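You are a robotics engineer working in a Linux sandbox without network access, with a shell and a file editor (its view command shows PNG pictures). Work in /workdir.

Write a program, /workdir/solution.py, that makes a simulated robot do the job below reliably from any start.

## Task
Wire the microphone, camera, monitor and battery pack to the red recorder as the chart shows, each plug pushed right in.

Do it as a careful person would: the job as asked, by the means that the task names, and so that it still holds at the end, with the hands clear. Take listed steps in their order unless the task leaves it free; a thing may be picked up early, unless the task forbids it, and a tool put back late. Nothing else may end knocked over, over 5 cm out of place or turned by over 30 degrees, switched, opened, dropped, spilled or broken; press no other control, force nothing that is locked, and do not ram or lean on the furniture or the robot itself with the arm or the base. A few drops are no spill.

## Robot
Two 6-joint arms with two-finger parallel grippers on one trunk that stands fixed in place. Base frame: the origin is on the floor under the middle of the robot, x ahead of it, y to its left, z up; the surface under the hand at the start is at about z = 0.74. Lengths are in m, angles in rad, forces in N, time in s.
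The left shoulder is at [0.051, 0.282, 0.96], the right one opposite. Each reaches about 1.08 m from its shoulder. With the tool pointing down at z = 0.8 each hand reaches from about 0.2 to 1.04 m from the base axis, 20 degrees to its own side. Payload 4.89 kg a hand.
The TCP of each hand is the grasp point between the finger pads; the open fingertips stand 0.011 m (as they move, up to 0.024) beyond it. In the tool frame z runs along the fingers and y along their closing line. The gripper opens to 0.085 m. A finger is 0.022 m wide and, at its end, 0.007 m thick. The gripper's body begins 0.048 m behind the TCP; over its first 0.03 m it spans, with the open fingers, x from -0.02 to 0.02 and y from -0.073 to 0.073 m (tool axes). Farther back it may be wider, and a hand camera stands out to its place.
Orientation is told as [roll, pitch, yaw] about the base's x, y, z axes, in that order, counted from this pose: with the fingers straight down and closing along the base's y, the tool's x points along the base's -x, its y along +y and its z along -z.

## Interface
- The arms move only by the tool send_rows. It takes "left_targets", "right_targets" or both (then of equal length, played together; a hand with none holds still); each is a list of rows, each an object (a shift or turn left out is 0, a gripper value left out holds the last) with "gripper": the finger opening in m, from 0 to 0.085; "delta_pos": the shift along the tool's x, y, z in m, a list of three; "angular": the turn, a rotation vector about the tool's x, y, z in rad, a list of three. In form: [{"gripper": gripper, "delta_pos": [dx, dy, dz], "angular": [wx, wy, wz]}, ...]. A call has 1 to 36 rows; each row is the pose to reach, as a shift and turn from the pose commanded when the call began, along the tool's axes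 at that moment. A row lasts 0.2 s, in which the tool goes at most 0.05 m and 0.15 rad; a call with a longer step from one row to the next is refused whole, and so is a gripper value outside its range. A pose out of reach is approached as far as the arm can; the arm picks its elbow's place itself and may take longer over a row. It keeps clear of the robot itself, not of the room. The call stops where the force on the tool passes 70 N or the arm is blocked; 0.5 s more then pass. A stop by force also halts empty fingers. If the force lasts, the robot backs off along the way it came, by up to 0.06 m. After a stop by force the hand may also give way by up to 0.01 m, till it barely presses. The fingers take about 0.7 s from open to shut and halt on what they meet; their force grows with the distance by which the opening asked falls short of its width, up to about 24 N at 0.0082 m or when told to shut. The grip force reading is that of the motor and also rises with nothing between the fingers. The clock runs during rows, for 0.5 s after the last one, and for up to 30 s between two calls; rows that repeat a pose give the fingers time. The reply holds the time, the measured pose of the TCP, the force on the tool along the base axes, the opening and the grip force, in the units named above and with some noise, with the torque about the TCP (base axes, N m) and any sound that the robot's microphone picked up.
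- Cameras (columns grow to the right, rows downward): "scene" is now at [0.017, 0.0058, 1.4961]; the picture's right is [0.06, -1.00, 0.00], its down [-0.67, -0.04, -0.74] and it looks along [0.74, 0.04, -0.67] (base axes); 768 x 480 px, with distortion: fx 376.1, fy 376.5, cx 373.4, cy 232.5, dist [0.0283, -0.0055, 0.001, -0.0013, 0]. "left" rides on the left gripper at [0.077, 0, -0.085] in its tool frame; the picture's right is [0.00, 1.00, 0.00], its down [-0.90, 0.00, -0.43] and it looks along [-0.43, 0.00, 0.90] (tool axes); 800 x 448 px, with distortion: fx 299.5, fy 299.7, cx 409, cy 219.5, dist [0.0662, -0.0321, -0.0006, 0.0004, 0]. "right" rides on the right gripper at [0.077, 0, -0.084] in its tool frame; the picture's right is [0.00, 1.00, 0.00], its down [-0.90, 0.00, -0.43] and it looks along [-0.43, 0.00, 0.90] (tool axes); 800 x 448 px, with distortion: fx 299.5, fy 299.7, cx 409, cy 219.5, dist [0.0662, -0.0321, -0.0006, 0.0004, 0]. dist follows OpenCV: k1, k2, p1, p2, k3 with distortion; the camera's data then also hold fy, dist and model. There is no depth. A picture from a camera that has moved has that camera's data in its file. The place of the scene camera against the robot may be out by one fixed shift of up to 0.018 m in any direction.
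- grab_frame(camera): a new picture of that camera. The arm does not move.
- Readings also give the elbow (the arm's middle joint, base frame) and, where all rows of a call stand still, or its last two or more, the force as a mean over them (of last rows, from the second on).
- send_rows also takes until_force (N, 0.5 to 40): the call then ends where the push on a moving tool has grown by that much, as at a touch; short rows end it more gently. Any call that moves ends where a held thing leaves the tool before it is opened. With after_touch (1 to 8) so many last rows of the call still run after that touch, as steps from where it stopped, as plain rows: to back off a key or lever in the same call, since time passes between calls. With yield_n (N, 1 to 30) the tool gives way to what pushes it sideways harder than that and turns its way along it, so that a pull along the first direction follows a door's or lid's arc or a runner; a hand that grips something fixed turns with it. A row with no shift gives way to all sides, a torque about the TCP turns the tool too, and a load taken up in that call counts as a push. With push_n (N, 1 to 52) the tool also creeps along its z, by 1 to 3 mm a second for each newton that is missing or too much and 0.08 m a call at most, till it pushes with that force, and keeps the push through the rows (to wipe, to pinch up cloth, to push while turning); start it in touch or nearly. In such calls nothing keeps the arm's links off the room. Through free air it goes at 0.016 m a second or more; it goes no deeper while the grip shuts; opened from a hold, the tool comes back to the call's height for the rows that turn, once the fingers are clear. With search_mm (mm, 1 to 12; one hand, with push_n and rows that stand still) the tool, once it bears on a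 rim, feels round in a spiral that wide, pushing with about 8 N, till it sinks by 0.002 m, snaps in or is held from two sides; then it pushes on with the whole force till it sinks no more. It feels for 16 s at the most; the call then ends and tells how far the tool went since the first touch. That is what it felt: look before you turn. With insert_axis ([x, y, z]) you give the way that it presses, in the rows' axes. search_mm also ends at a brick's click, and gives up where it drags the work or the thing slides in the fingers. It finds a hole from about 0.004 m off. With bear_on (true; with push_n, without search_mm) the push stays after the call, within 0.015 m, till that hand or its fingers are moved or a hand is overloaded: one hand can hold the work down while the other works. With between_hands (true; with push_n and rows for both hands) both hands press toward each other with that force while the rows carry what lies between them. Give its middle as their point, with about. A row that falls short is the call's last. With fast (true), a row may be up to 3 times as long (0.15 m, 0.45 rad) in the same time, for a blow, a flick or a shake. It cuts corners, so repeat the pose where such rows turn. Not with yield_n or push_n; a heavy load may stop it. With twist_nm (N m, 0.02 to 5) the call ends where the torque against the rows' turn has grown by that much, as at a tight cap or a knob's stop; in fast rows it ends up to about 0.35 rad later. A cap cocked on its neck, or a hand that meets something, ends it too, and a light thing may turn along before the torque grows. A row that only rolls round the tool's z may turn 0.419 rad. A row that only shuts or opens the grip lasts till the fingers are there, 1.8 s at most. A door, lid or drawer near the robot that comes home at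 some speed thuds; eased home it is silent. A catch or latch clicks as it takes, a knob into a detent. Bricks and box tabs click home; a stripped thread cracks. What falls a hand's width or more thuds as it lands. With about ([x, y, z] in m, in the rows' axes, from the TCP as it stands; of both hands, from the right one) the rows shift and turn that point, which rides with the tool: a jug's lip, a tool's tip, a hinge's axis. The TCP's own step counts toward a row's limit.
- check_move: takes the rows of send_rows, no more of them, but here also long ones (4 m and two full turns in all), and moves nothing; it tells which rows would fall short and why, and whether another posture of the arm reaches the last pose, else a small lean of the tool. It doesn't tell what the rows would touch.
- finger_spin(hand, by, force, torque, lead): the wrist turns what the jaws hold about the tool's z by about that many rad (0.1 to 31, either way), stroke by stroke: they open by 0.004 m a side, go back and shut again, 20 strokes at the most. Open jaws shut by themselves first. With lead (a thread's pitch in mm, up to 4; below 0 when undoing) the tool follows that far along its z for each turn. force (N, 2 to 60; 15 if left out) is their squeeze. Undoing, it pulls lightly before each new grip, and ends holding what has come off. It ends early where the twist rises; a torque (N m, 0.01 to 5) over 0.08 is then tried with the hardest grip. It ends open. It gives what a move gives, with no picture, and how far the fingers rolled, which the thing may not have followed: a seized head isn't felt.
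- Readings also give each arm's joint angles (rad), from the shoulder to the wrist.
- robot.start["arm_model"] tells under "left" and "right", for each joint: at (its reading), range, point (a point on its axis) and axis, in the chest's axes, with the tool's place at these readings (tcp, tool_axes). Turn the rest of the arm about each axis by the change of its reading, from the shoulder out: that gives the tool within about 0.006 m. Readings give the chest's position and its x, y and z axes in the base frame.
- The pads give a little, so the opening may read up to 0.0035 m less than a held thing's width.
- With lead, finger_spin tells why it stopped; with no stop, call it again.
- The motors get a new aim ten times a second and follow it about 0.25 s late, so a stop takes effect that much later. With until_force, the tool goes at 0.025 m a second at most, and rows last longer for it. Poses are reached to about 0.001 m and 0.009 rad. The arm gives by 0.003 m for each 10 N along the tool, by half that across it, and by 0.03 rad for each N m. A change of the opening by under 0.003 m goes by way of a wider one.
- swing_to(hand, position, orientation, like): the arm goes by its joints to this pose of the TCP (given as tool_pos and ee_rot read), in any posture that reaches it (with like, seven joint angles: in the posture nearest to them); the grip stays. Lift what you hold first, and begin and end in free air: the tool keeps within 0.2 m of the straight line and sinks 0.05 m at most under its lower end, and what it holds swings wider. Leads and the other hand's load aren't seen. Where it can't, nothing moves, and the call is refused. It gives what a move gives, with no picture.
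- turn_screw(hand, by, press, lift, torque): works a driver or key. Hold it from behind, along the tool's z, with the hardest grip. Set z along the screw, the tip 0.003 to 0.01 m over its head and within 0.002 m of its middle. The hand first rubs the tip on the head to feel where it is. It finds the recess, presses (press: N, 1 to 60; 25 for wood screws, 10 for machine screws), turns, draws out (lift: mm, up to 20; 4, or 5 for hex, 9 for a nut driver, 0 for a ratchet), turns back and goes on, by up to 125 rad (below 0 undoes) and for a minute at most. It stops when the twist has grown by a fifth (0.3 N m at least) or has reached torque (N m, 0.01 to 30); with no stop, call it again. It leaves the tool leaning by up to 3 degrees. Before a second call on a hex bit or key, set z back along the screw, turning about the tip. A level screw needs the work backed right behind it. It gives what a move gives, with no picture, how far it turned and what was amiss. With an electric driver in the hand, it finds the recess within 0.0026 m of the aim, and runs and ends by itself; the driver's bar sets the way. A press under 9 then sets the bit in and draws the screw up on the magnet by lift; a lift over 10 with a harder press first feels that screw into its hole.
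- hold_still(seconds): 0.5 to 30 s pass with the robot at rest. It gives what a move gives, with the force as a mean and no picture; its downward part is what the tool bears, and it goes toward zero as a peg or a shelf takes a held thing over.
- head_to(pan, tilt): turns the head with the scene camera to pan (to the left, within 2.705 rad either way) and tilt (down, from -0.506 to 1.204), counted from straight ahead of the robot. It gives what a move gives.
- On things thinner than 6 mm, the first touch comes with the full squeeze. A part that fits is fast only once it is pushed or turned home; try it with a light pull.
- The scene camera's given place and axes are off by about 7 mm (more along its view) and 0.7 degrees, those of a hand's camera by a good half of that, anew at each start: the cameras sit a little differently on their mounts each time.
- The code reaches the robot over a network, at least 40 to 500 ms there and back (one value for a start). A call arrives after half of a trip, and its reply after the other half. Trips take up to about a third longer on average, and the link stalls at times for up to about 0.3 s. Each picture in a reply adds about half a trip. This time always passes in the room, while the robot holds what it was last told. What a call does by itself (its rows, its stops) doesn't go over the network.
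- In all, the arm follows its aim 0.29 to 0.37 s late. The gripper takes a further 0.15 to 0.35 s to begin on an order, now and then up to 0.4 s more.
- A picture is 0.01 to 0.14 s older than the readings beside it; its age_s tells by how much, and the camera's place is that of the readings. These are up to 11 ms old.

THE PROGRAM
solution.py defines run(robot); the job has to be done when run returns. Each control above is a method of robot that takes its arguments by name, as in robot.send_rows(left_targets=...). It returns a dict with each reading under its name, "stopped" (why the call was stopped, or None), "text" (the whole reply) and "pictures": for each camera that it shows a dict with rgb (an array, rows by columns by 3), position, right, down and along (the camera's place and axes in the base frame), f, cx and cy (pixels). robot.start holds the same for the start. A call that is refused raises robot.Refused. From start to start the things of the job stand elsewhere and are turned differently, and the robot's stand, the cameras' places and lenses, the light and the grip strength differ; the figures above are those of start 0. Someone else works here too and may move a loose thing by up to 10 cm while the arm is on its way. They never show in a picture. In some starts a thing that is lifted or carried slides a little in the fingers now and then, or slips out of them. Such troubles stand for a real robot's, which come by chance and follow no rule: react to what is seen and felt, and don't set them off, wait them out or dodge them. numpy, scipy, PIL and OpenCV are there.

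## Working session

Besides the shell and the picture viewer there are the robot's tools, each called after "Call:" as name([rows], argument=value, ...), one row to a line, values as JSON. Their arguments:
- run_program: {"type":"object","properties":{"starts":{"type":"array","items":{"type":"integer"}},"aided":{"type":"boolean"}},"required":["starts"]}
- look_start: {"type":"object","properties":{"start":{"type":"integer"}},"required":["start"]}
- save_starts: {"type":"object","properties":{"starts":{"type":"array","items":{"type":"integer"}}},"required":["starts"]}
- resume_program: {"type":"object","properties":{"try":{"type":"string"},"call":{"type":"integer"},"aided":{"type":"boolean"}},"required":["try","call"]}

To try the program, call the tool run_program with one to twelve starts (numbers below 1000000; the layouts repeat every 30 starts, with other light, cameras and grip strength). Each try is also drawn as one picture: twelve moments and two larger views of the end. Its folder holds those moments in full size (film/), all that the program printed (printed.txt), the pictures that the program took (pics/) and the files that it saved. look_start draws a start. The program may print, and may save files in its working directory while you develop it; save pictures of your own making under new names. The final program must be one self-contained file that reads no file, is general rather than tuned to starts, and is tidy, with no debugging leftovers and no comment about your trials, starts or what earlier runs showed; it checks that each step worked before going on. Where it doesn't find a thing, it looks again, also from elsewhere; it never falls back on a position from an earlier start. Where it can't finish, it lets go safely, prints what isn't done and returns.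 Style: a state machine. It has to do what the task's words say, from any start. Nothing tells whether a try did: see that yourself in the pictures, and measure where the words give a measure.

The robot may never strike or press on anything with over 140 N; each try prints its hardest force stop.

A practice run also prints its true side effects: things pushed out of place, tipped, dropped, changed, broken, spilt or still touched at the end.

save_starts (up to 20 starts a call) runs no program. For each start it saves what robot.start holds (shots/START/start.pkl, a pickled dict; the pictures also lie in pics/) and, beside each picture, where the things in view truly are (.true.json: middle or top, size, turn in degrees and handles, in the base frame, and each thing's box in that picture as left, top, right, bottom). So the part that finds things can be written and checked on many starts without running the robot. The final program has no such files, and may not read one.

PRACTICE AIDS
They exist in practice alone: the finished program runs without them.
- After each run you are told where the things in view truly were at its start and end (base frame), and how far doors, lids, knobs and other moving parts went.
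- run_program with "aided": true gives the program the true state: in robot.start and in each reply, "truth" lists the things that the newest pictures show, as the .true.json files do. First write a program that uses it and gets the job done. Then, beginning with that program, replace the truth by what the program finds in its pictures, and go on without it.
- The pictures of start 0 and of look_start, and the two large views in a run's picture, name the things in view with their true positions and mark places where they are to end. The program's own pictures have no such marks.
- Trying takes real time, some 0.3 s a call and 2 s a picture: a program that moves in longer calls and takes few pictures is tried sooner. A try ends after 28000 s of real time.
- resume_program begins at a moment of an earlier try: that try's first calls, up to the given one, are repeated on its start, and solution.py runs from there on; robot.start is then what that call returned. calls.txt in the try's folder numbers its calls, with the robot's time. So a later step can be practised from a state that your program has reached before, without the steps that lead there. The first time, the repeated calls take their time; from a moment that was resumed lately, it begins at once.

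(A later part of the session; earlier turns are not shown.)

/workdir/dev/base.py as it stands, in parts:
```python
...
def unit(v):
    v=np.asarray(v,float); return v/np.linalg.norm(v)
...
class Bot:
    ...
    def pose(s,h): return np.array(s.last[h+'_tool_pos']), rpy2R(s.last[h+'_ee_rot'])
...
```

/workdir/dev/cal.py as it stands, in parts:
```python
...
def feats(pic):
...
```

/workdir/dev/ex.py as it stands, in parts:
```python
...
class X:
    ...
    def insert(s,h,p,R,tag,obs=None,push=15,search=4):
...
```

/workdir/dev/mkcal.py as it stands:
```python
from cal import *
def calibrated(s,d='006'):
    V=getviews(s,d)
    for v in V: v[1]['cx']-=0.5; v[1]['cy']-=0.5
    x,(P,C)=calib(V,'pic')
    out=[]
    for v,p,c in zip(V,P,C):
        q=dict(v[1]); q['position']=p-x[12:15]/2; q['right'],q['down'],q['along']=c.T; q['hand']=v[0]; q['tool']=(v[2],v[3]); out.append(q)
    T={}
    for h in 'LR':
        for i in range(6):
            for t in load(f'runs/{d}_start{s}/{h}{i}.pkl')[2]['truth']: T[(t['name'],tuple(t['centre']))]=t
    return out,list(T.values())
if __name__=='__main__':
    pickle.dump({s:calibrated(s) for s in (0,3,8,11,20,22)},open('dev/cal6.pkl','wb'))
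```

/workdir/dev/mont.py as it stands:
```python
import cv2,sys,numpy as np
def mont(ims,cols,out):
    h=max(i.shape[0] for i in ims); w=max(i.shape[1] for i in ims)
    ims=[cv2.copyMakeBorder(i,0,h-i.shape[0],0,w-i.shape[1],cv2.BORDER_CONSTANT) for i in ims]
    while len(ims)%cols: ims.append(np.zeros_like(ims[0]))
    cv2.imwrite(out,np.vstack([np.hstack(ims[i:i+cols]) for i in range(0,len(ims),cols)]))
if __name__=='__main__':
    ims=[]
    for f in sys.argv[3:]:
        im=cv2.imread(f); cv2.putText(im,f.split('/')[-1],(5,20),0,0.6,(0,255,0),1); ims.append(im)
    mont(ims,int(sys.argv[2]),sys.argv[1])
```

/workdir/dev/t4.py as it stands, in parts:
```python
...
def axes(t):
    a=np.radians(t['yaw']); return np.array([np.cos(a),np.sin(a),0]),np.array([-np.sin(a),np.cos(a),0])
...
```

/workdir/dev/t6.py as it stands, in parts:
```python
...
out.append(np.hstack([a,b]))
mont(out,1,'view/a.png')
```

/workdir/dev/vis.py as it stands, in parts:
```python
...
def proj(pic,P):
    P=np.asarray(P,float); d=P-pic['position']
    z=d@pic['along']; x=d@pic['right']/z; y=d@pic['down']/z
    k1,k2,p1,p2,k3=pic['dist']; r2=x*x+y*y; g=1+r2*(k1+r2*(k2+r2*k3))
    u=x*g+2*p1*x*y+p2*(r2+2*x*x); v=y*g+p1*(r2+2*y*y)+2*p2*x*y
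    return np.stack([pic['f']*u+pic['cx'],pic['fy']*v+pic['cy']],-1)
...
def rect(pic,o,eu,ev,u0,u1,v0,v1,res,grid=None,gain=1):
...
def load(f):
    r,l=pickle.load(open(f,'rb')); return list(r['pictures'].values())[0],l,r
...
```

```bash
cd /workdir; mkdir -p data; cat > dev/mkall.py <<'P'
from cal import *
from mkcal import calibrated
import glob,os
for s in range(30,60):
    d=os.path.basename(glob.glob(f'runs/01[123]_start{s}')[0])[:3]
    t=time.time(); V,T=calibrated(s,d); pickle.dump((V,T),open(f'data/cal{s-30}.pkl','wb')); print(s,round(time.time()-t,1),sorted(set(x['name'] for x in T if 'plug' not in x['name'] and 'lead' not in x['name'])&{'recorder','camera','monitor','microphone','battery pack'}).__len__(),sum('plug' in x['name'] for x in T))
P
python3 dev/mkall.py 2>&1 | cut -c1-150
```

```text
pic 2789 1215 med 0.149 [-0.99 -2.72  3.3   1.14 -0.39  0.18 -2.13  0.73  2.02 -6.61 -3.99  3.15  1.47 -0.01  0.46]
30 7.1 5 8
pic 3081 1192 med 0.158 [ -1.03   1.22   5.8  -10.51   1.05   1.3   -0.67   2.51  -0.44   4.25  -2.07  -1.79   0.85  -0.98  -0.98]
31 7.2 5 8
pic 3085 1102 med 0.16 [-1.32 -1.35 -5.93  8.74  5.1   3.2  -0.06  1.76 -4.1   7.61 -1.41 -1.33  0.07  0.34 -0.66]
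32 7.3 4 8
pic 3325 1452 med 0.174 [ -2.32  -1.96   3.43 -14.22  -6.94   2.51  -1.52  -1.34   6.5    0.27  -2.11  -1.8   -0.06   0.71   0.  ]
33 7.5 4 8
pic 2783 997 med 0.201 [-4.59 -1.64  3.36 -3.36  0.5  -2.98  1.38 -3.03 -5.4  -4.76 -2.74  5.25 -0.47 -0.89 -0.49]
34 6.7 5 8
pic 2633 893 med 0.168 [  1.66   0.33  -0.69   2.57 -10.79  -2.24  -6.25  -1.61   4.48  -0.65  -6.34   1.35   0.1   -1.14  -0.01]
35 6.7 5 8
pic 3145 1392 med 0.154 [-1.24 -2.41  1.28  4.36  1.57 -2.92  0.86  1.91 -1.49 -3.93  0.55 -0.84 -0.74 -0.63  0.17]
36 7.6 4 8
pic 2533 1060 med 0.216 [ 0.22  2.4   3.4  -4.7  -5.65  2.21 -4.1  -1.84  5.78  1.23 -4.72  3.06 -0.57  0.06 -0.05]
37 7.7 4 8
pic 2318 989 med 0.217 [-3.48 -1.68  7.8   3.73  7.27  2.39 -1.91 -0.05  2.47 -3.47  2.48 -2.43  0.48 -0.31 -0.56]
38 6.8 4 8
pic 3056 1236 med 0.157 [ 0.17 -5.41 -3.13 -1.91 -3.12  6.12  1.28  0.62  1.17  8.25  0.19 -0.89  0.69  0.22  0.78]
39 7.3 5 8
pic 2535 923 med 0.187 [-2.13  4.86  3.65  3.83 -4.22 -2.14 -2.18  1.46  3.96 -2.9  -2.58  3.18 -1.17 -1.71  0.49]
40 6.2 5 8
pic 2852 1388 med 0.229 [-5.85 -2.69 10.03  2.67 -4.23 -8.01  2.4   1.56  2.33  2.11 -3.89  3.92 -0.16 -0.18  0.58]
41 7.4 4 8
pic 3288 1457 med 0.134 [-3.49 -3.68  3.63  5.7   5.17 -4.31 -0.29 -0.88  0.39 -4.25 -2.01 -1.22 -0.23  0.15 -1.11]
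42 7.3 5 8
pic 2508 1128 med 0.227 [-1.37 -1.39 -2.45  1.55  0.8   4.8  -5.48  1.97  5.26  5.2   1.9  -2.11 -0.23 -0.17 -1.58]
43 6.5 5 8
pic 2905 1219 med 0.175 [ 1.92  6.59  0.17 -7.56  2.89 -2.74 -5.22 -0.45  6.18  0.87  3.83 -3.71  1.48  0.94 -0.02]
44 7.0 4 8
pic 3208 1335 med 0.153 [-1.33 -0.94  2.81  6.31  1.22 -8.87 -3.2  -6.97  6.09  8.33  8.85  1.61  0.43  3.45  0.32]
45 6.4 5 8
pic 2855 1065 med 0.138 [ 1.37 -3.93 -2.21 -0.26 -4.55 -0.49 -6.31  0.04  4.85  6.48 -7.17 -0.73 -0.33  0.89 -0.82]
46 6.5 5 8
pic 2695 1029 med 0.224 [ -3.1   -1.03   1.69  -3.45   0.69  -3.09   6.49  -0.09 -10.25   5.37   3.    -1.51   0.14   0.16  -0.58]
47 6.3 5 8
pic 2571 942 med 0.147 [ 4.13 -1.19 -9.34 -6.    5.76 10.67 -7.66 -3.88 -0.28  0.79  0.61 -2.52 -0.9  -0.85 -1.5 ]
48 6.1 5 8
pic 2913 1127 med 0.151 [-2.13 -2.06 -2.1   5.37  2.58 -2.12  2.06 -0.14 -2.32  3.05  7.43 -4.66  0.58 -1.81  0.46]
49 6.7 5 8
pic 3169 1318 med 0.155 [ -1.    -5.77   0.39  -0.42   0.87 -12.14   4.43  -2.49   0.43  -5.67  -0.45  -3.66  -0.59  -2.22  -0.01]
50 7.3 5 8
pic 3050 1170 med 0.143 [ 2.38 -0.38 -2.09 -1.87 -5.64 -5.09  1.49  0.54 -3.78  2.72  6.76  5.81 -0.28 -1.25 -1.  ]
51 7.2 5 8
pic 2612 1047 med 0.204 [ 0.3  -1.71  0.87 -3.62  5.08  1.63  0.22  0.98 -3.69 -2.55  1.91 -0.77  0.32  1.23 -0.75]
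52 7.6 5 8
pic 2611 1020 med 0.186 [-3.42  1.06 10.79 -2.9   0.13 -5.74 -1.21 -2.03 -3.28 -0.17  3.88  2.12 -0.09  0.48  0.02]
53 7.8 4 8
pic 2999 1119 med 0.184 [-6.09 -1.06 -0.63  8.91 -0.78 -1.63 -1.34  0.61 -3.54  1.63  1.1   6.86 -0.99 -0.61 -0.42]
54 8.9 4 8
pic 2763 1066 med 0.199 [-2.58 -4.1   3.63 -1.02 -3.09 -0.16 -2.75  0.56  3.81 -3.82 -0.35 -3.44  0.79  0.45 -1.26]
55 7.7 4 8
pic 2490 1036 med 0.216 [-2.02  3.2   3.13 -2.24  1.46  3.22 -1.81 -4.15  0.51  3.81 -0.6  -4.69  0.55  1.63 -2.29]
56 7.5 5 8
pic 2975 1122 med 0.149 [ 1.11 -4.49 -1.84 -4.26 -8.32  1.87  3.45 -1.83  1.82 -5.51 -3.17  7.08 -0.43  0.75  1.16]
57 7.1 5 8
pic 2486 754 med 0.131 [ 2.37  0.12 -1.35  8.51  1.18  5.37 -1.1  -6.09 -0.57  3.24 -0.65  0.93  0.92  0.53 -0.71]
58 6.4 5 8
pic 2689 935 med 0.156 [-2.45  0.39 -0.21 -4.79 -1.84 -1.86  5.2  -1.41 -7.22  2.18  4.1   0.95  0.2   1.8  -1.2 ]
59 6.5 5 8
```

```bash
cd /workdir; cat > dev/ortho.py <<'P'
import sys; sys.path.insert(0,'dev')
from vis import *; from mont import mont
def fingermask(pic):
    m=np.ones(pic['rgb'].shape[:2],np.uint8)*255
    cx=int(pic['cx']); cy=int(pic['cy'])
    poly=np.array([[-40,18],[40,18],[55,80],[100,84],[330,230],[-330,230],[-100,84],[-55,80]])+[cx,cy]
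    cv2.fillPoly(m,[poly.astype(np.int32)],0); return m
def ortho(V,z,x0,x1,y0,y1,res):
    x=np.arange(x1,x0,-res); y=np.arange(y1,y0,-res)
    P=np.stack([*np.meshgrid(x,y,indexing='ij'),np.full((len(x),len(y)),z)],-1)
    best=np.zeros(P.shape[:2]); out=np.zeros(P.shape,np.uint8)
    for p in V:
        d=P-p['position']; dist=np.linalg.norm(d,axis=-1); m=proj(p,P).astype(np.float32)
        ok=(cv2.remap(fingermask(p),m[...,0],m[...,1],cv2.INTER_LINEAR)==255)&((d@p['along'])/dist>0.55)
        sc=ok*(-d[...,2]/dist)**3/dist
        im=cv2.remap(p['rgb'][...,::-1],m[...,0],m[...,1],cv2.INTER_CUBIC)
        u=sc>best; out[u]=im[u]; best[u]=sc[u]
    return out
if __name__=='__main__':
    ims=[]
    for s in map(int,sys.argv[1:]):
        V,T=pickle.load(open(f'data/cal{s}.pkl','rb'))
        im=ortho(V,0.744,0.6,1.12,-0.6,0.46,0.00135); im=(255*(im/255.)**0.75).astype(np.uint8)
        cv2.putText(im,str(s),(5,25),0,0.9,(0,255,0),2); ims.append(im)
    mont(ims,2,'view/a.png')
P
python3 dev/ortho.py 12 14 16 17 19 23 25 26 28 29
```

```text
(no output)
```

View /workdir/view/a.png

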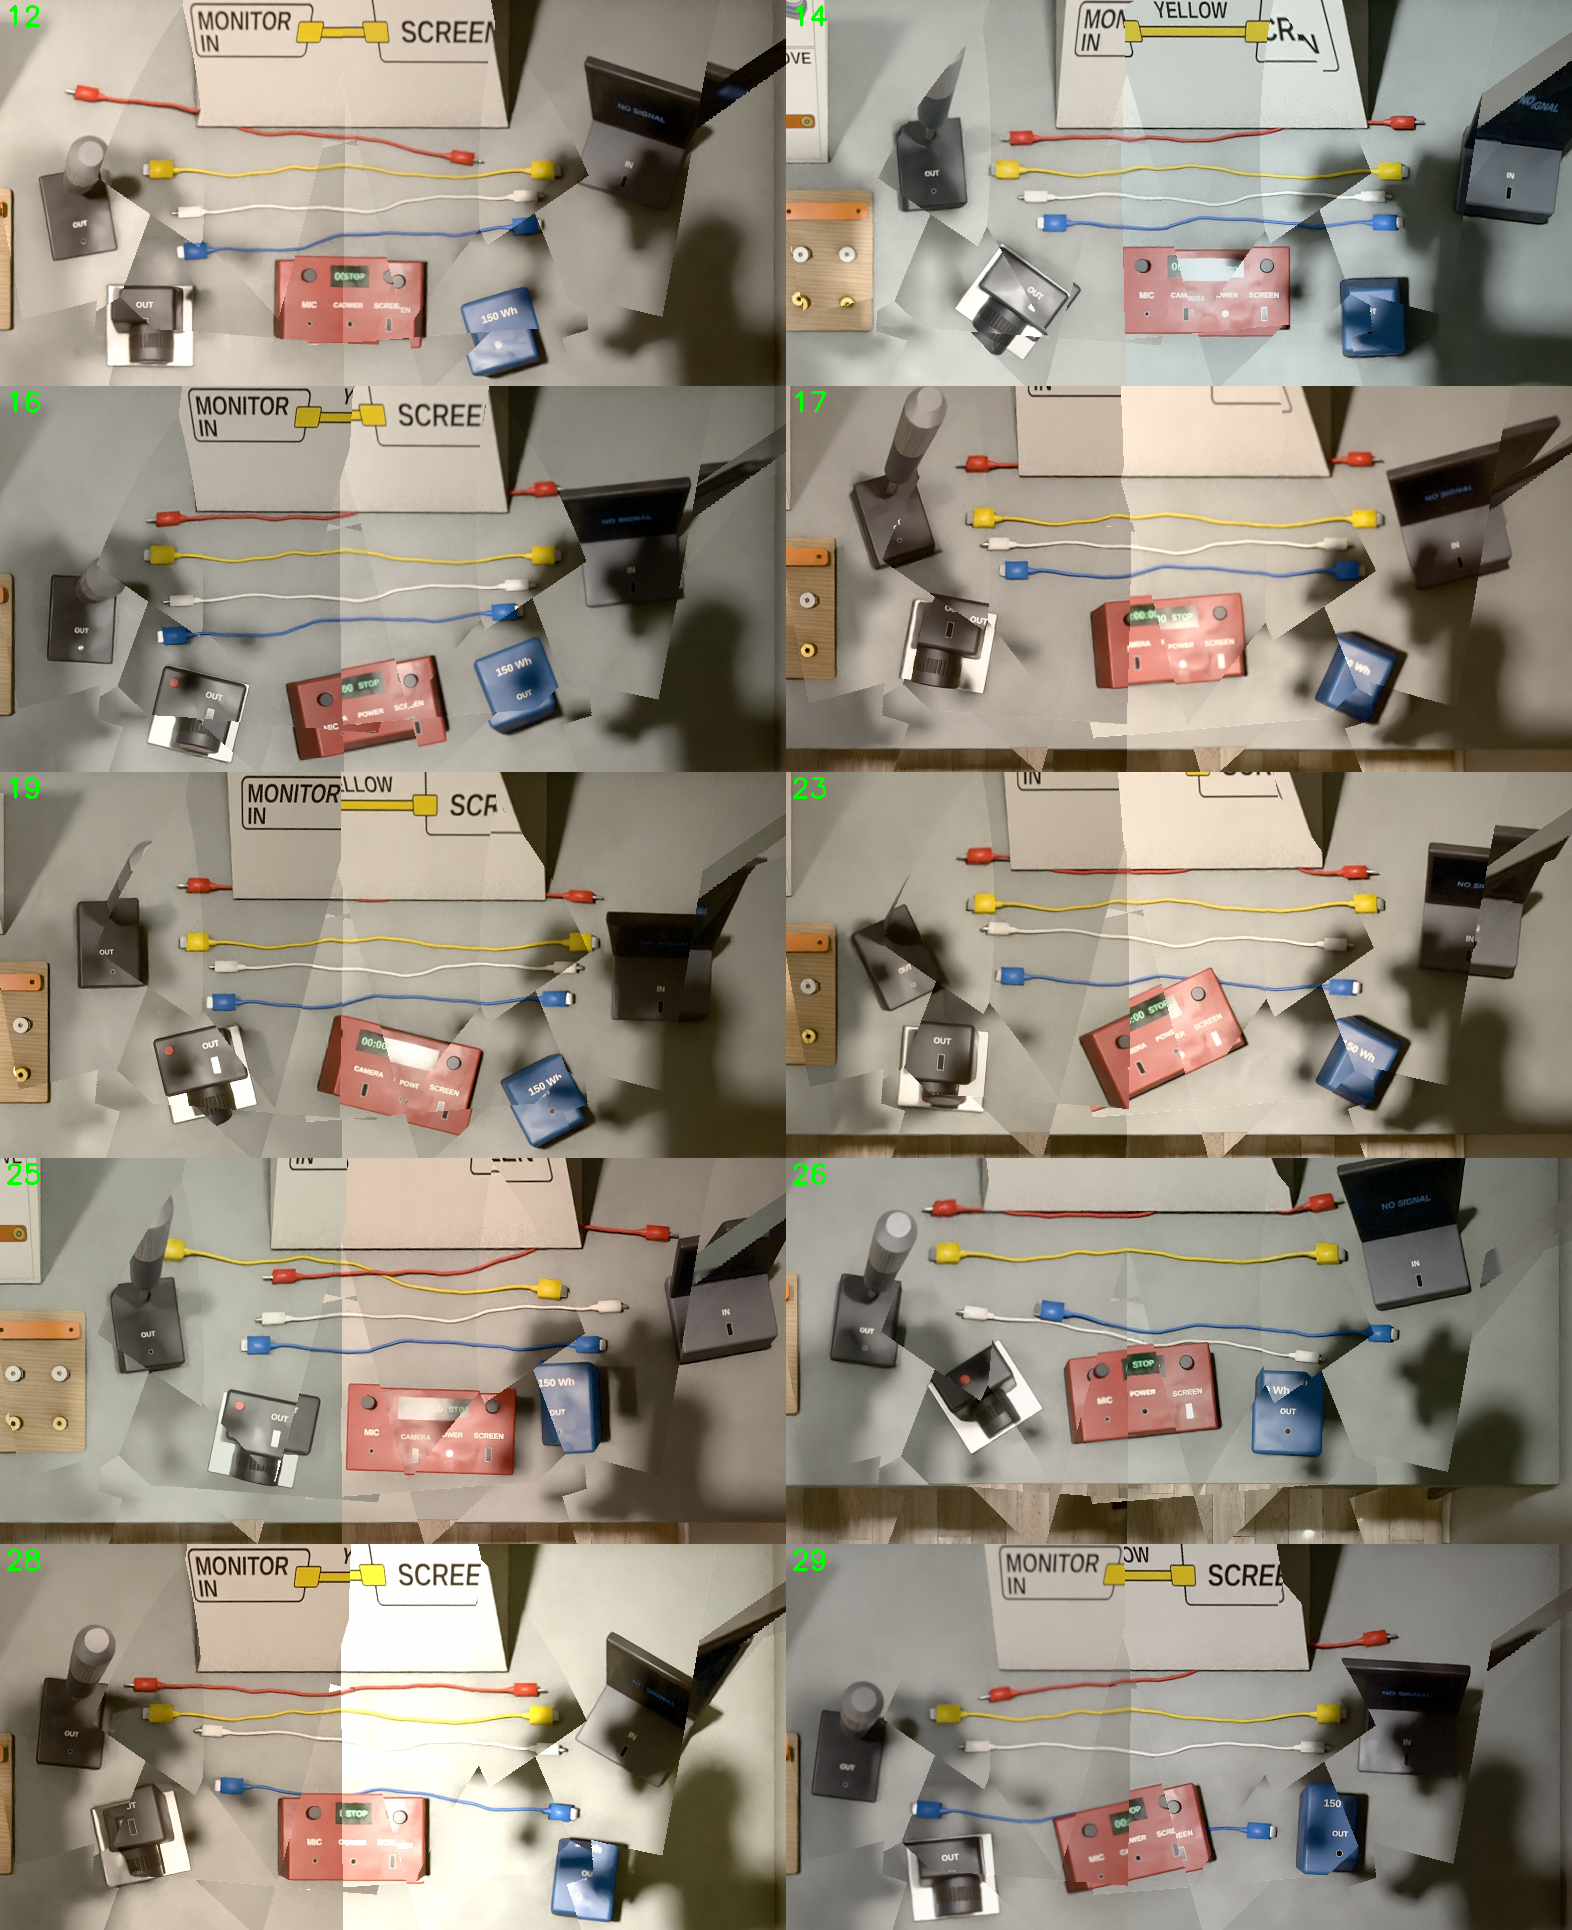

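```bash
cd /workdir; cat > dev/chart0.py <<'P'
import sys; sys.path.insert(0,'dev')
from cal import *
from mont import mont
def cloud(V):
    F=[feats(v) for v in V]; bf=cv2.BFMatcher(); X=[]
    for i in range(len(V)):
        for j in range(i):
            M=[(m.queryIdx,m.trainIdx) for m,n in bf.knnMatch(F[i][1],F[j][1],k=2) if m.distance<0.75*n.distance]
            if not M: continue
            M=np.array(M); Ci,Cj=[np.column_stack([v['right'],v['down'],v['along']]) for v in (V[i],V[j])]
            a=F[i][0][M[:,0]]@Ci.T; b=F[j][0][M[:,1]]@Cj.T; t=V[j]['position']-V[i]['position']
            n=np.cross(a,b); da=np.sum(np.cross(t,b)*n,1)/(n*n).sum(1); gap=np.abs(n@t)/np.linalg.norm(n,axis=1)
            ok=(da>0.12)&(gap<0.001)&(np.linalg.norm(n,axis=1)>0.15)
            X.append((V[i]['position']+a*da[:,None])[ok])
    return np.vstack(X)
ims=[]
for s in (0,5,12,28):
    V,T=pickle.load(open(f'data/cal{s}.pkl','rb')); X=cloud(V)
    X=X[(X[:,2]>0.77)&(X[:,0]>0.92)&(np.abs(X[:,1]+0.03)<0.26)]
    A=np.column_stack([np.ones(len(X)),X[:,1],X[:,2]-0.74])
    r=least_squares(lambda c:A@c-X[:,0],[0.95,0,0.36],loss='cauchy',f_scale=0.002); c=r.x
    print(s,len(X),(np.abs(r.fun)<0.002).sum(),c*1000,np.degrees(np.arctan(c[2])))
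    eu=-unit([c[1],1,0]); ev=-unit(np.array([c[2],0,1])-eu*(eu@[c[2],0,1]))
    for k in ((3,),(9,)) if s in(0,) else ((2,),):
        ims.append(rect(V[k[0]],[c[0],0,0.74],eu,ev,-0.3,0.3,-0.33,0.03,0.0008,grid=0.05))
    if s==0:
        sc=pickle.load(open('shots/0/start.pkl','rb'))['pictures']['scene']; ims.append(rect(sc,[c[0],0,0.74],eu,ev,-0.3,0.3,-0.33,0.03,0.0008,grid=0.05))
mont(ims,2,'view/a.png')
P
python3 dev/chart0.py
```

```text
0 756 657 [939.66  31.68 575.89] 29.937310508099923
5 443 397 [937.56  -1.11 576.97] 29.98362532281949
12 764 656 [945.65   1.78 577.25] 29.995830620048363
28 378 342 [943.82  -2.29 579.69] 30.100327945305214
```

View /workdir/view/a.png

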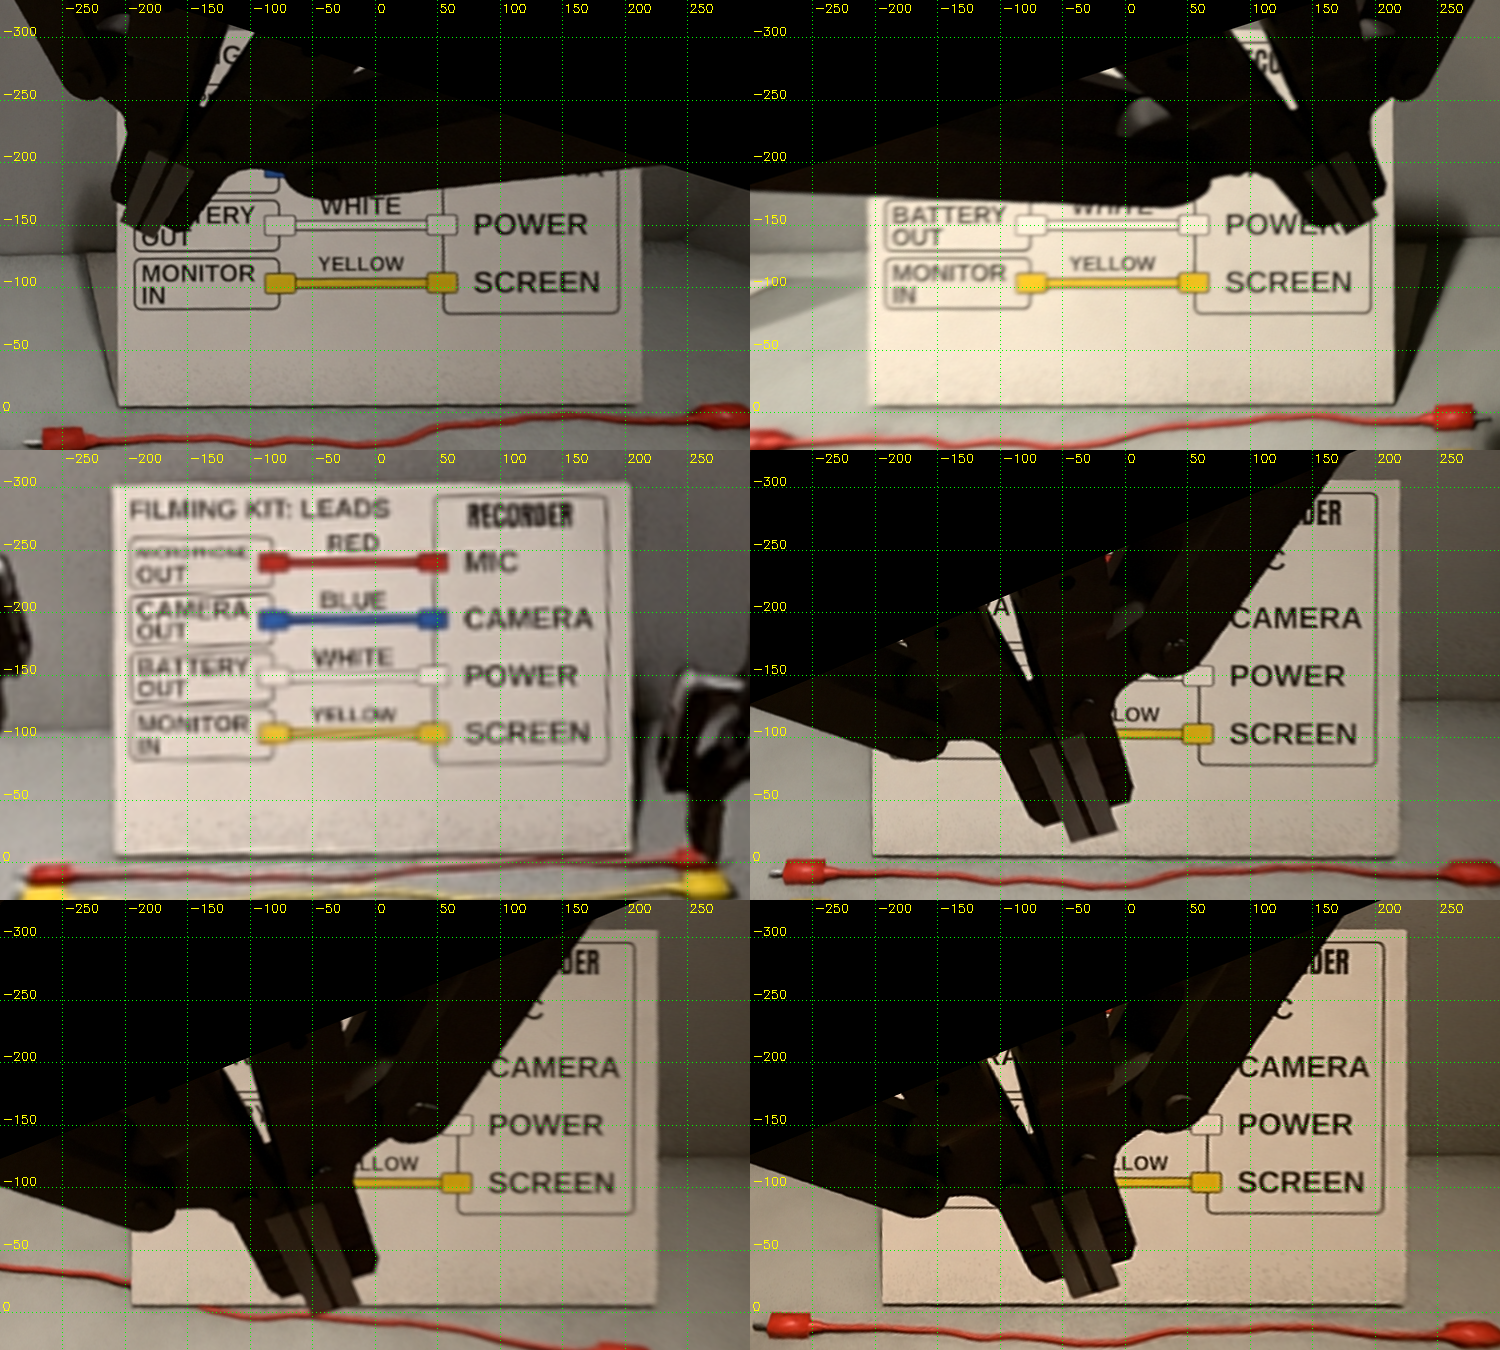

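```bash
mkdir -p /workdir/src; cd /workdir; cat > src/a_head.py <<'P'
"""Wire the microphone, camera, monitor and battery pack to the red recorder.

The program surveys the table with both hand cameras, then runs a state machine
that takes one plug at a time: look, plan, grasp, carry, insert, let go, check.
"""
import itertools
from dataclasses import dataclass, field, replace

import cv2
import numpy as np
from scipy.ndimage import map_coordinates
from scipy.optimize import least_squares, minimize
from scipy.spatial import cKDTree
from scipy.spatial.transform import Rotation

HANDS = ("left", "right")
SIDE = {"left": 1.0, "right": -1.0}
OTHER = {"left": "right", "right": "left"}
AHEAD, LEFT, UP = np.eye(3)
TABLE = 0.74


# ------------------------------------------------------------------ the things

@dataclass(frozen=True)
class LeadKind:
    length: float   # of the cable between the plugs
    width: float    # of the plug's body
    tip: float      # length of the metal tip

    @property
    def flat(self):
        return self.width > THICK


THICK, BODY, RELIEF = 0.013, 0.030, 0.010
LEADS = {
    "blue": LeadKind(0.40, 0.021, 0.009),
    "yellow": LeadKind(0.47, 0.021, 0.009),
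    "white": LeadKind(0.41, 0.013, 0.010),
    "red": LeadKind(0.47, 0.013, 0.014),
}


@dataclass(frozen=True)
class Socket:
    device: str
    label: str
    colour: str
    u: float
    v: float

    def __str__(self):
        return f"{self.colour} plug in {self.device} {self.label}"


# The chart's wiring.  The flat plugs go first: the hand must lean along the
# recorder's row of sockets for them, while round ones go in from any side.
WIRING = {
    "blue": (Socket("recorder", "CAMERA", "blue", -0.023, -0.028),
             Socket("camera", "OUT", "blue", 0.013, 0.009)),
    "yellow": (Socket("recorder", "SCREEN", "yellow", 0.069, -0.028),
               Socket("monitor", "IN", "yellow", 0.0, -0.037)),
    "white": (Socket("recorder", "POWER", "white", 0.023, -0.028),
              Socket("battery", "OUT", "white", 0.0, -0.026)),
    "red": (Socket("recorder", "MIC", "red", -0.069, -0.028),
            Socket("microphone", "OUT", "red", 0.0, -0.036)),
}
SOCKETS = [socket for pair in WIRING.values() for socket in pair]

# Each device in its own axes (u along its labels, v away from its front): the
# height of the face with the sockets, and boxes (u0, u1, v0, v1, top) round it.
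FACE = {"recorder": 0.0455, "camera": 0.0795, "battery": 0.0615,
        "microphone": 0.0275, "monitor": 0.0275}
SOLIDS = {
    "recorder": [(-0.100, 0.100, -0.052, 0.052, 0.046), (-0.085, 0.085, 0.017, 0.039, 0.055)],
    "camera": [(-0.058, 0.058, -0.055, 0.055, 0.008), (-0.045, 0.043, -0.011, 0.050, 0.082),
               (-0.028, 0.028, -0.056, -0.011, 0.072)],
    "battery": [(-0.040, 0.040, -0.052, 0.052, 0.062)],
    "microphone": [(-0.042, 0.042, -0.055, 0.055, 0.028), (-0.020, 0.020, 0.012, 0.052, 0.161)],
    "monitor": [(-0.062, 0.062, -0.055, 0.055, 0.028), (-0.062, 0.062, 0.022, 0.058, 0.111)],
}
CHART_WIDTH, CHART_SLOPE, CHART_DEPTH = 0.42, 0.305, 0.195
CHART_LEAN = np.radians(30)


# -------------------------------------------------------------------- geometry

def unit(v):
    v = np.asarray(v, float)
    return v / np.linalg.norm(v, axis=-1, keepdims=True)


def turn(axis, angle):
    """Rotation matrices about an axis, for one angle or an array of them."""
    return Rotation.from_rotvec(np.asarray(axis) * np.asarray(angle)[..., None]).as_matrix()


def frame(z, x):
    """Axes with the given z and an x as near as can be to the given one."""
    z = unit(z)
    x = unit(x - z * np.sum(x * z, -1, keepdims=True))
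    return np.stack([x, np.cross(z, x), z], -1)


def angle_between(a, b):
    """Angle of the rotation that takes axes a to axes b."""
    return np.arccos(np.clip((np.sum(a * b, (-1, -2)) - 1) / 2, -1, 1))


@dataclass(frozen=True)
class Pose:
    """A place p and axes R; both may be stacks."""
    p: np.ndarray
    R: np.ndarray

    def __getitem__(self, index):
        return Pose(self.p[index], self.R[index])

    def __matmul__(self, other):
        return Pose(self.p + (self.R @ other.p[..., None])[..., 0], self.R @ other.R)

    def inverse(self):
        back = np.swapaxes(self.R, -1, -2)
        return Pose(-(back @ self.p[..., None])[..., 0], back)

    def shifted(self, step):
        p = self.p + step
        return Pose(p, np.broadcast_to(self.R, p.shape + (3,)))

    def points(self, local):
        return self.p[..., None, :] + np.asarray(local) @ np.swapaxes(self.R, -1, -2)

    def local(self, points):
        return (np.asarray(points) - self.p) @ self.R


def stack(poses):
    return Pose(np.concatenate([np.reshape(pose.p, (-1, 3)) for pose in poses]),
                np.concatenate([np.reshape(pose.R, (-1, 3, 3)) for pose in poses]))


def on_table(x, y, yaw):
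    return Pose(np.array([x, y, TABLE]), turn(UP, yaw))


def yaw_of(direction):
    return np.arctan2(direction[..., 1], direction[..., 0])


P
cat > src/b_arm.py <<'P'
# ---------------------------------------------------------- the arms as solids

FINGERS_DOWN = np.diag([-1.0, 1.0, -1.0])
ARM_BASE = np.array([0.06, 0.42, 0.96])
UPPER_ARM, FOREARM, WRIST_OFFSET, WRIST_LINK, HAND_LENGTH = 0.425, 0.392, 0.134, 0.1, 0.242
FINGERTIP = 0.0235
ROLL_LIMIT = 2.88


def mirror(hand):
    return np.array([1.0, SIDE[hand], 1.0])


def tilted(hand, p, about_x, about_y, about_z):
    """A tool pose given in degrees for the left hand, mirrored for the right."""
    R = Rotation.from_euler("zxy", [about_z, about_x, about_y], degrees=True).as_matrix()
    m = mirror(hand)
    return Pose(np.asarray(p) * m, R @ FINGERS_DOWN * np.outer(m, m))


class Posture:
    """The arm's links for a stack of tool places and tool directions."""

    def __init__(self, hand, p, z):
        self.m = mirror(hand)
        z = z * self.m
        wrist = p * self.m - HAND_LENGTH * z - ARM_BASE
        radius = np.maximum(np.hypot(wrist[:, 0], wrist[:, 1]), 0.2)
        swing = yaw_of(wrist) + np.arcsin(WRIST_OFFSET / radius)
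        self.out = np.column_stack([np.cos(swing), np.sin(swing), 0 * swing])
        self.across = np.cross(UP, self.out)
        self.z, self.wrist = z, wrist
        self.neutral_x = unit(np.cross(z, self.across))
        self.link = wrist + WRIST_LINK * self.neutral_x
        x, height = np.sum(self.link * self.out, 1), self.link[:, 2]
        self.span = np.hypot(x, height)
        cos_bend = (self.span ** 2 - UPPER_ARM ** 2 - FOREARM ** 2) / (2 * UPPER_ARM * FOREARM)
        bend = np.arccos(np.clip(cos_bend, -1, 1))
        lift = np.arctan2(x, height) - np.arctan2(FOREARM * np.sin(bend),
                                                  UPPER_ARM + FOREARM * np.cos(bend))
        self.elbow = UPPER_ARM * (np.sin(lift)[:, None] * self.out + np.cos(lift)[:, None] * UP)
        # Room, in m, left to the stretched and folded elbow and to the straight wrist.
        self.room = np.minimum.reduce([UPPER_ARM + FOREARM - 0.004 - self.span, self.span - 0.25,
                                       0.2 * (0.92 - np.abs(np.sum(z * self.across, 1)))])

    def roll_of(self, R):
        x = R[..., 0] * self.m
        return np.arctan2(np.sum(x * np.cross(self.z, self.neutral_x), 1),
                          np.sum(x * self.neutral_x, 1))

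    def axes_at(self, roll):
        x = (np.cos(roll)[:, None] * self.neutral_x
             + np.sin(roll)[:, None] * np.cross(self.z, self.neutral_x))
        return frame(self.z * self.m, x * self.m)

    def balls(self):
        """Centres and radii of balls that cover the links up to the wrist."""
        across, link = self.across, self.link
        fore_end = link + 0.127 * across
        balls = [(t * self.elbow - 0.138 * across, 0.065) for t in (0.7, 1.0)]
        balls += [(self.elbow, 0.07)]
        balls += [(self.elbow + t * (fore_end - self.elbow), 0.05) for t in np.linspace(0.2, 1, 7)]
        balls += [(link + t * across, 0.046) for t in (0.15, 0.065, 0.0)]
        balls += [(link + t * self.neutral_x, 0.045) for t in (0.025, -0.05)]
        centres = np.stack([centre for centre, _ in balls], 1)
        return (centres + ARM_BASE) * self.m, np.array([radius for _, radius in balls])


def hand_balls(opening):
    """Balls (x, y, z, radius) that cover the gripper, in tool axes."""
    half = opening / 2
    finger = [(x, half + y, z, r) for x in (-0.006, 0.006)
              for y, z, r in ((0.003, 0.019, 0.005), (0.005, 0.008, 0.007), (0.006, -0.004, 0.007))]
    finger += [(0, 0.6 * half + 0.018, -0.022, 0.016), (0, 0.4 * half + 0.030, -0.046, 0.019),
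               (0, 0.048, -0.070, 0.020)]
    body = [(0, 0, -0.062, 0.026), (0, 0, -0.09, 0.038), (-0.036, 0, -0.102, 0.022)]
    body += [(0, 0, z, 0.043) for z in np.linspace(-0.125, -0.275, 5)]
    camera = [(0.082, 0, -0.100, 0.021), (0.056, 0, -0.114, 0.014)]
    return np.array(finger + [(x, -y, z, r) for x, y, z, r in finger] + body + camera)


FINGER_BALLS = np.r_[0:6, 9:15]


def plug_balls(kind):
    """Balls that cover a plug, in its axes: z toward the tip, y across its width."""
    side = (kind.width - THICK) / 2
    balls = [(0, y, z, 0.0068) for y in {-side, side} for z in (-0.009, 0, 0.009)]
    return np.array(balls + [(0, 0, BODY / 2 + kind.tip - 0.003, 0.003), (0, 0, -0.021, 0.004)])


def placed(pose, balls):
    return np.column_stack([pose.points(balls[:, :3]), balls[:, 3]])


def arm_balls(hand, poses, tool):
    """Centres and radii of the balls on tool and arm, and the room left to the joints."""
    posture = Posture(hand, poses.p, poses.R[..., 2])
    centres, radii = posture.balls()
    room = np.minimum(posture.room, 0.1 * (ROLL_LIMIT - np.abs(posture.roll_of(poses.R))))
    return (np.concatenate([poses.points(tool[:, :3]), centres], 1),
            np.concatenate([tool[:, 3], radii]), room)


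P
cat > dev/lib.py <<'P'
import glob
for _f in sorted(glob.glob('/workdir/src/[a-y]_*.py')): exec(compile(open(_f).read(),_f,'exec'))
import pickle,time
np.set_printoptions(precision=3,suppress=True,linewidth=160)
P
cat > dev/t7.py <<'P'
exec(open('dev/lib.py').read())
import importlib.util
g={}; exec(open('dev/base.py').read(),g)
rng=np.random.default_rng(0)
for h in HANDS:
  for i in range(4):
    P=tilted(h,[0.7+0.2*rng.random(),0.3*rng.random(),0.85],*rng.uniform(-45,45,2),rng.uniform(-180,180))
    q=g['ik'](h,P.p,P.R); S=stack([P]); po=Posture(h,S.p,S.R[...,2])
    print(h,q,po.roll_of(S.R),po.room,np.abs(po.axes_at(po.roll_of(S.R))-S.R).max())
S=stack([Pose(np.array([0.6528,0.2483,1.0691]),FINGERS_DOWN)]); po=Posture('left',S.p,S.R[...,2]); print(po.elbow+ARM_BASE,po.link+ARM_BASE)
P
python3 dev/t7.py
```

```text
left [0.07  0.923 0.    1.544 3.269 0.899 2.033] [1.108] [0.06] 2.7755575615628914e-16
left [0.219 1.211 0.    0.408 1.471 1.908 2.965] [0.177] [-0.179] 5.551115123125783e-17
left [0.532 1.191 0.    0.767 2.291 2.413 2.046] [1.096] [-0.137] 3.3306690738754696e-16
left [ 0.071  0.572  0.     1.752  2.633  1.658 -0.418] [-2.723] [0.091] 3.3306690738754696e-16
right [0.406 0.946 0.    0.883 1.512 1.727 1.125] [2.016] [-0.105] 1.1102230246251565e-16
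right [0.193 0.972 0.    0.957 1.479 2.256 1.185] [1.956] [-0.085] 3.3306690738754696e-16
right [0.045 1.087 0.    0.702 1.469 0.983 0.21 ] [2.932] [-0.137] 2.220446049250313e-16
right None [-2.514] [-0.171] 1.1102230246251565e-16
[[0.376 0.4   1.244]] [[0.753 0.242 1.311]]
```

```bash
cd /workdir; sed -i 's/self.neutral_x = unit(np.cross(z, self.across))/self.neutral_x = unit(np.cross(self.across, z))/' src/b_arm.py; python3 dev/t7.py
```

```text
left [0.07  0.923 0.    1.544 3.269 0.899 2.033] [-2.033] [0.06] 2.220446049250313e-16
left [0.219 1.211 0.    0.408 1.471 1.908 2.965] [-2.965] [0.013] 1.1102230246251565e-16
left [0.532 1.191 0.    0.767 2.291 2.413 2.046] [-2.046] [0.035] 2.220446049250313e-16
left [ 0.071  0.572  0.     1.752  2.633  1.658 -0.418] [0.418] [0.167] 2.220446049250313e-16
right [0.406 0.946 0.    0.883 1.512 1.727 1.125] [-1.125] [0.074] 1.1102230246251565e-16
right [0.193 0.972 0.    0.957 1.479 2.256 1.185] [-1.185] [0.057] 2.220446049250313e-16
right [0.045 1.087 0.    0.702 1.469 0.983 0.21 ] [-0.21] [0.046] 2.220446049250313e-16
right None [0.627] [-0.041] 1.1102230246251565e-16
[[0.175 0.413 1.369]] [[0.553 0.255 1.311]]
```

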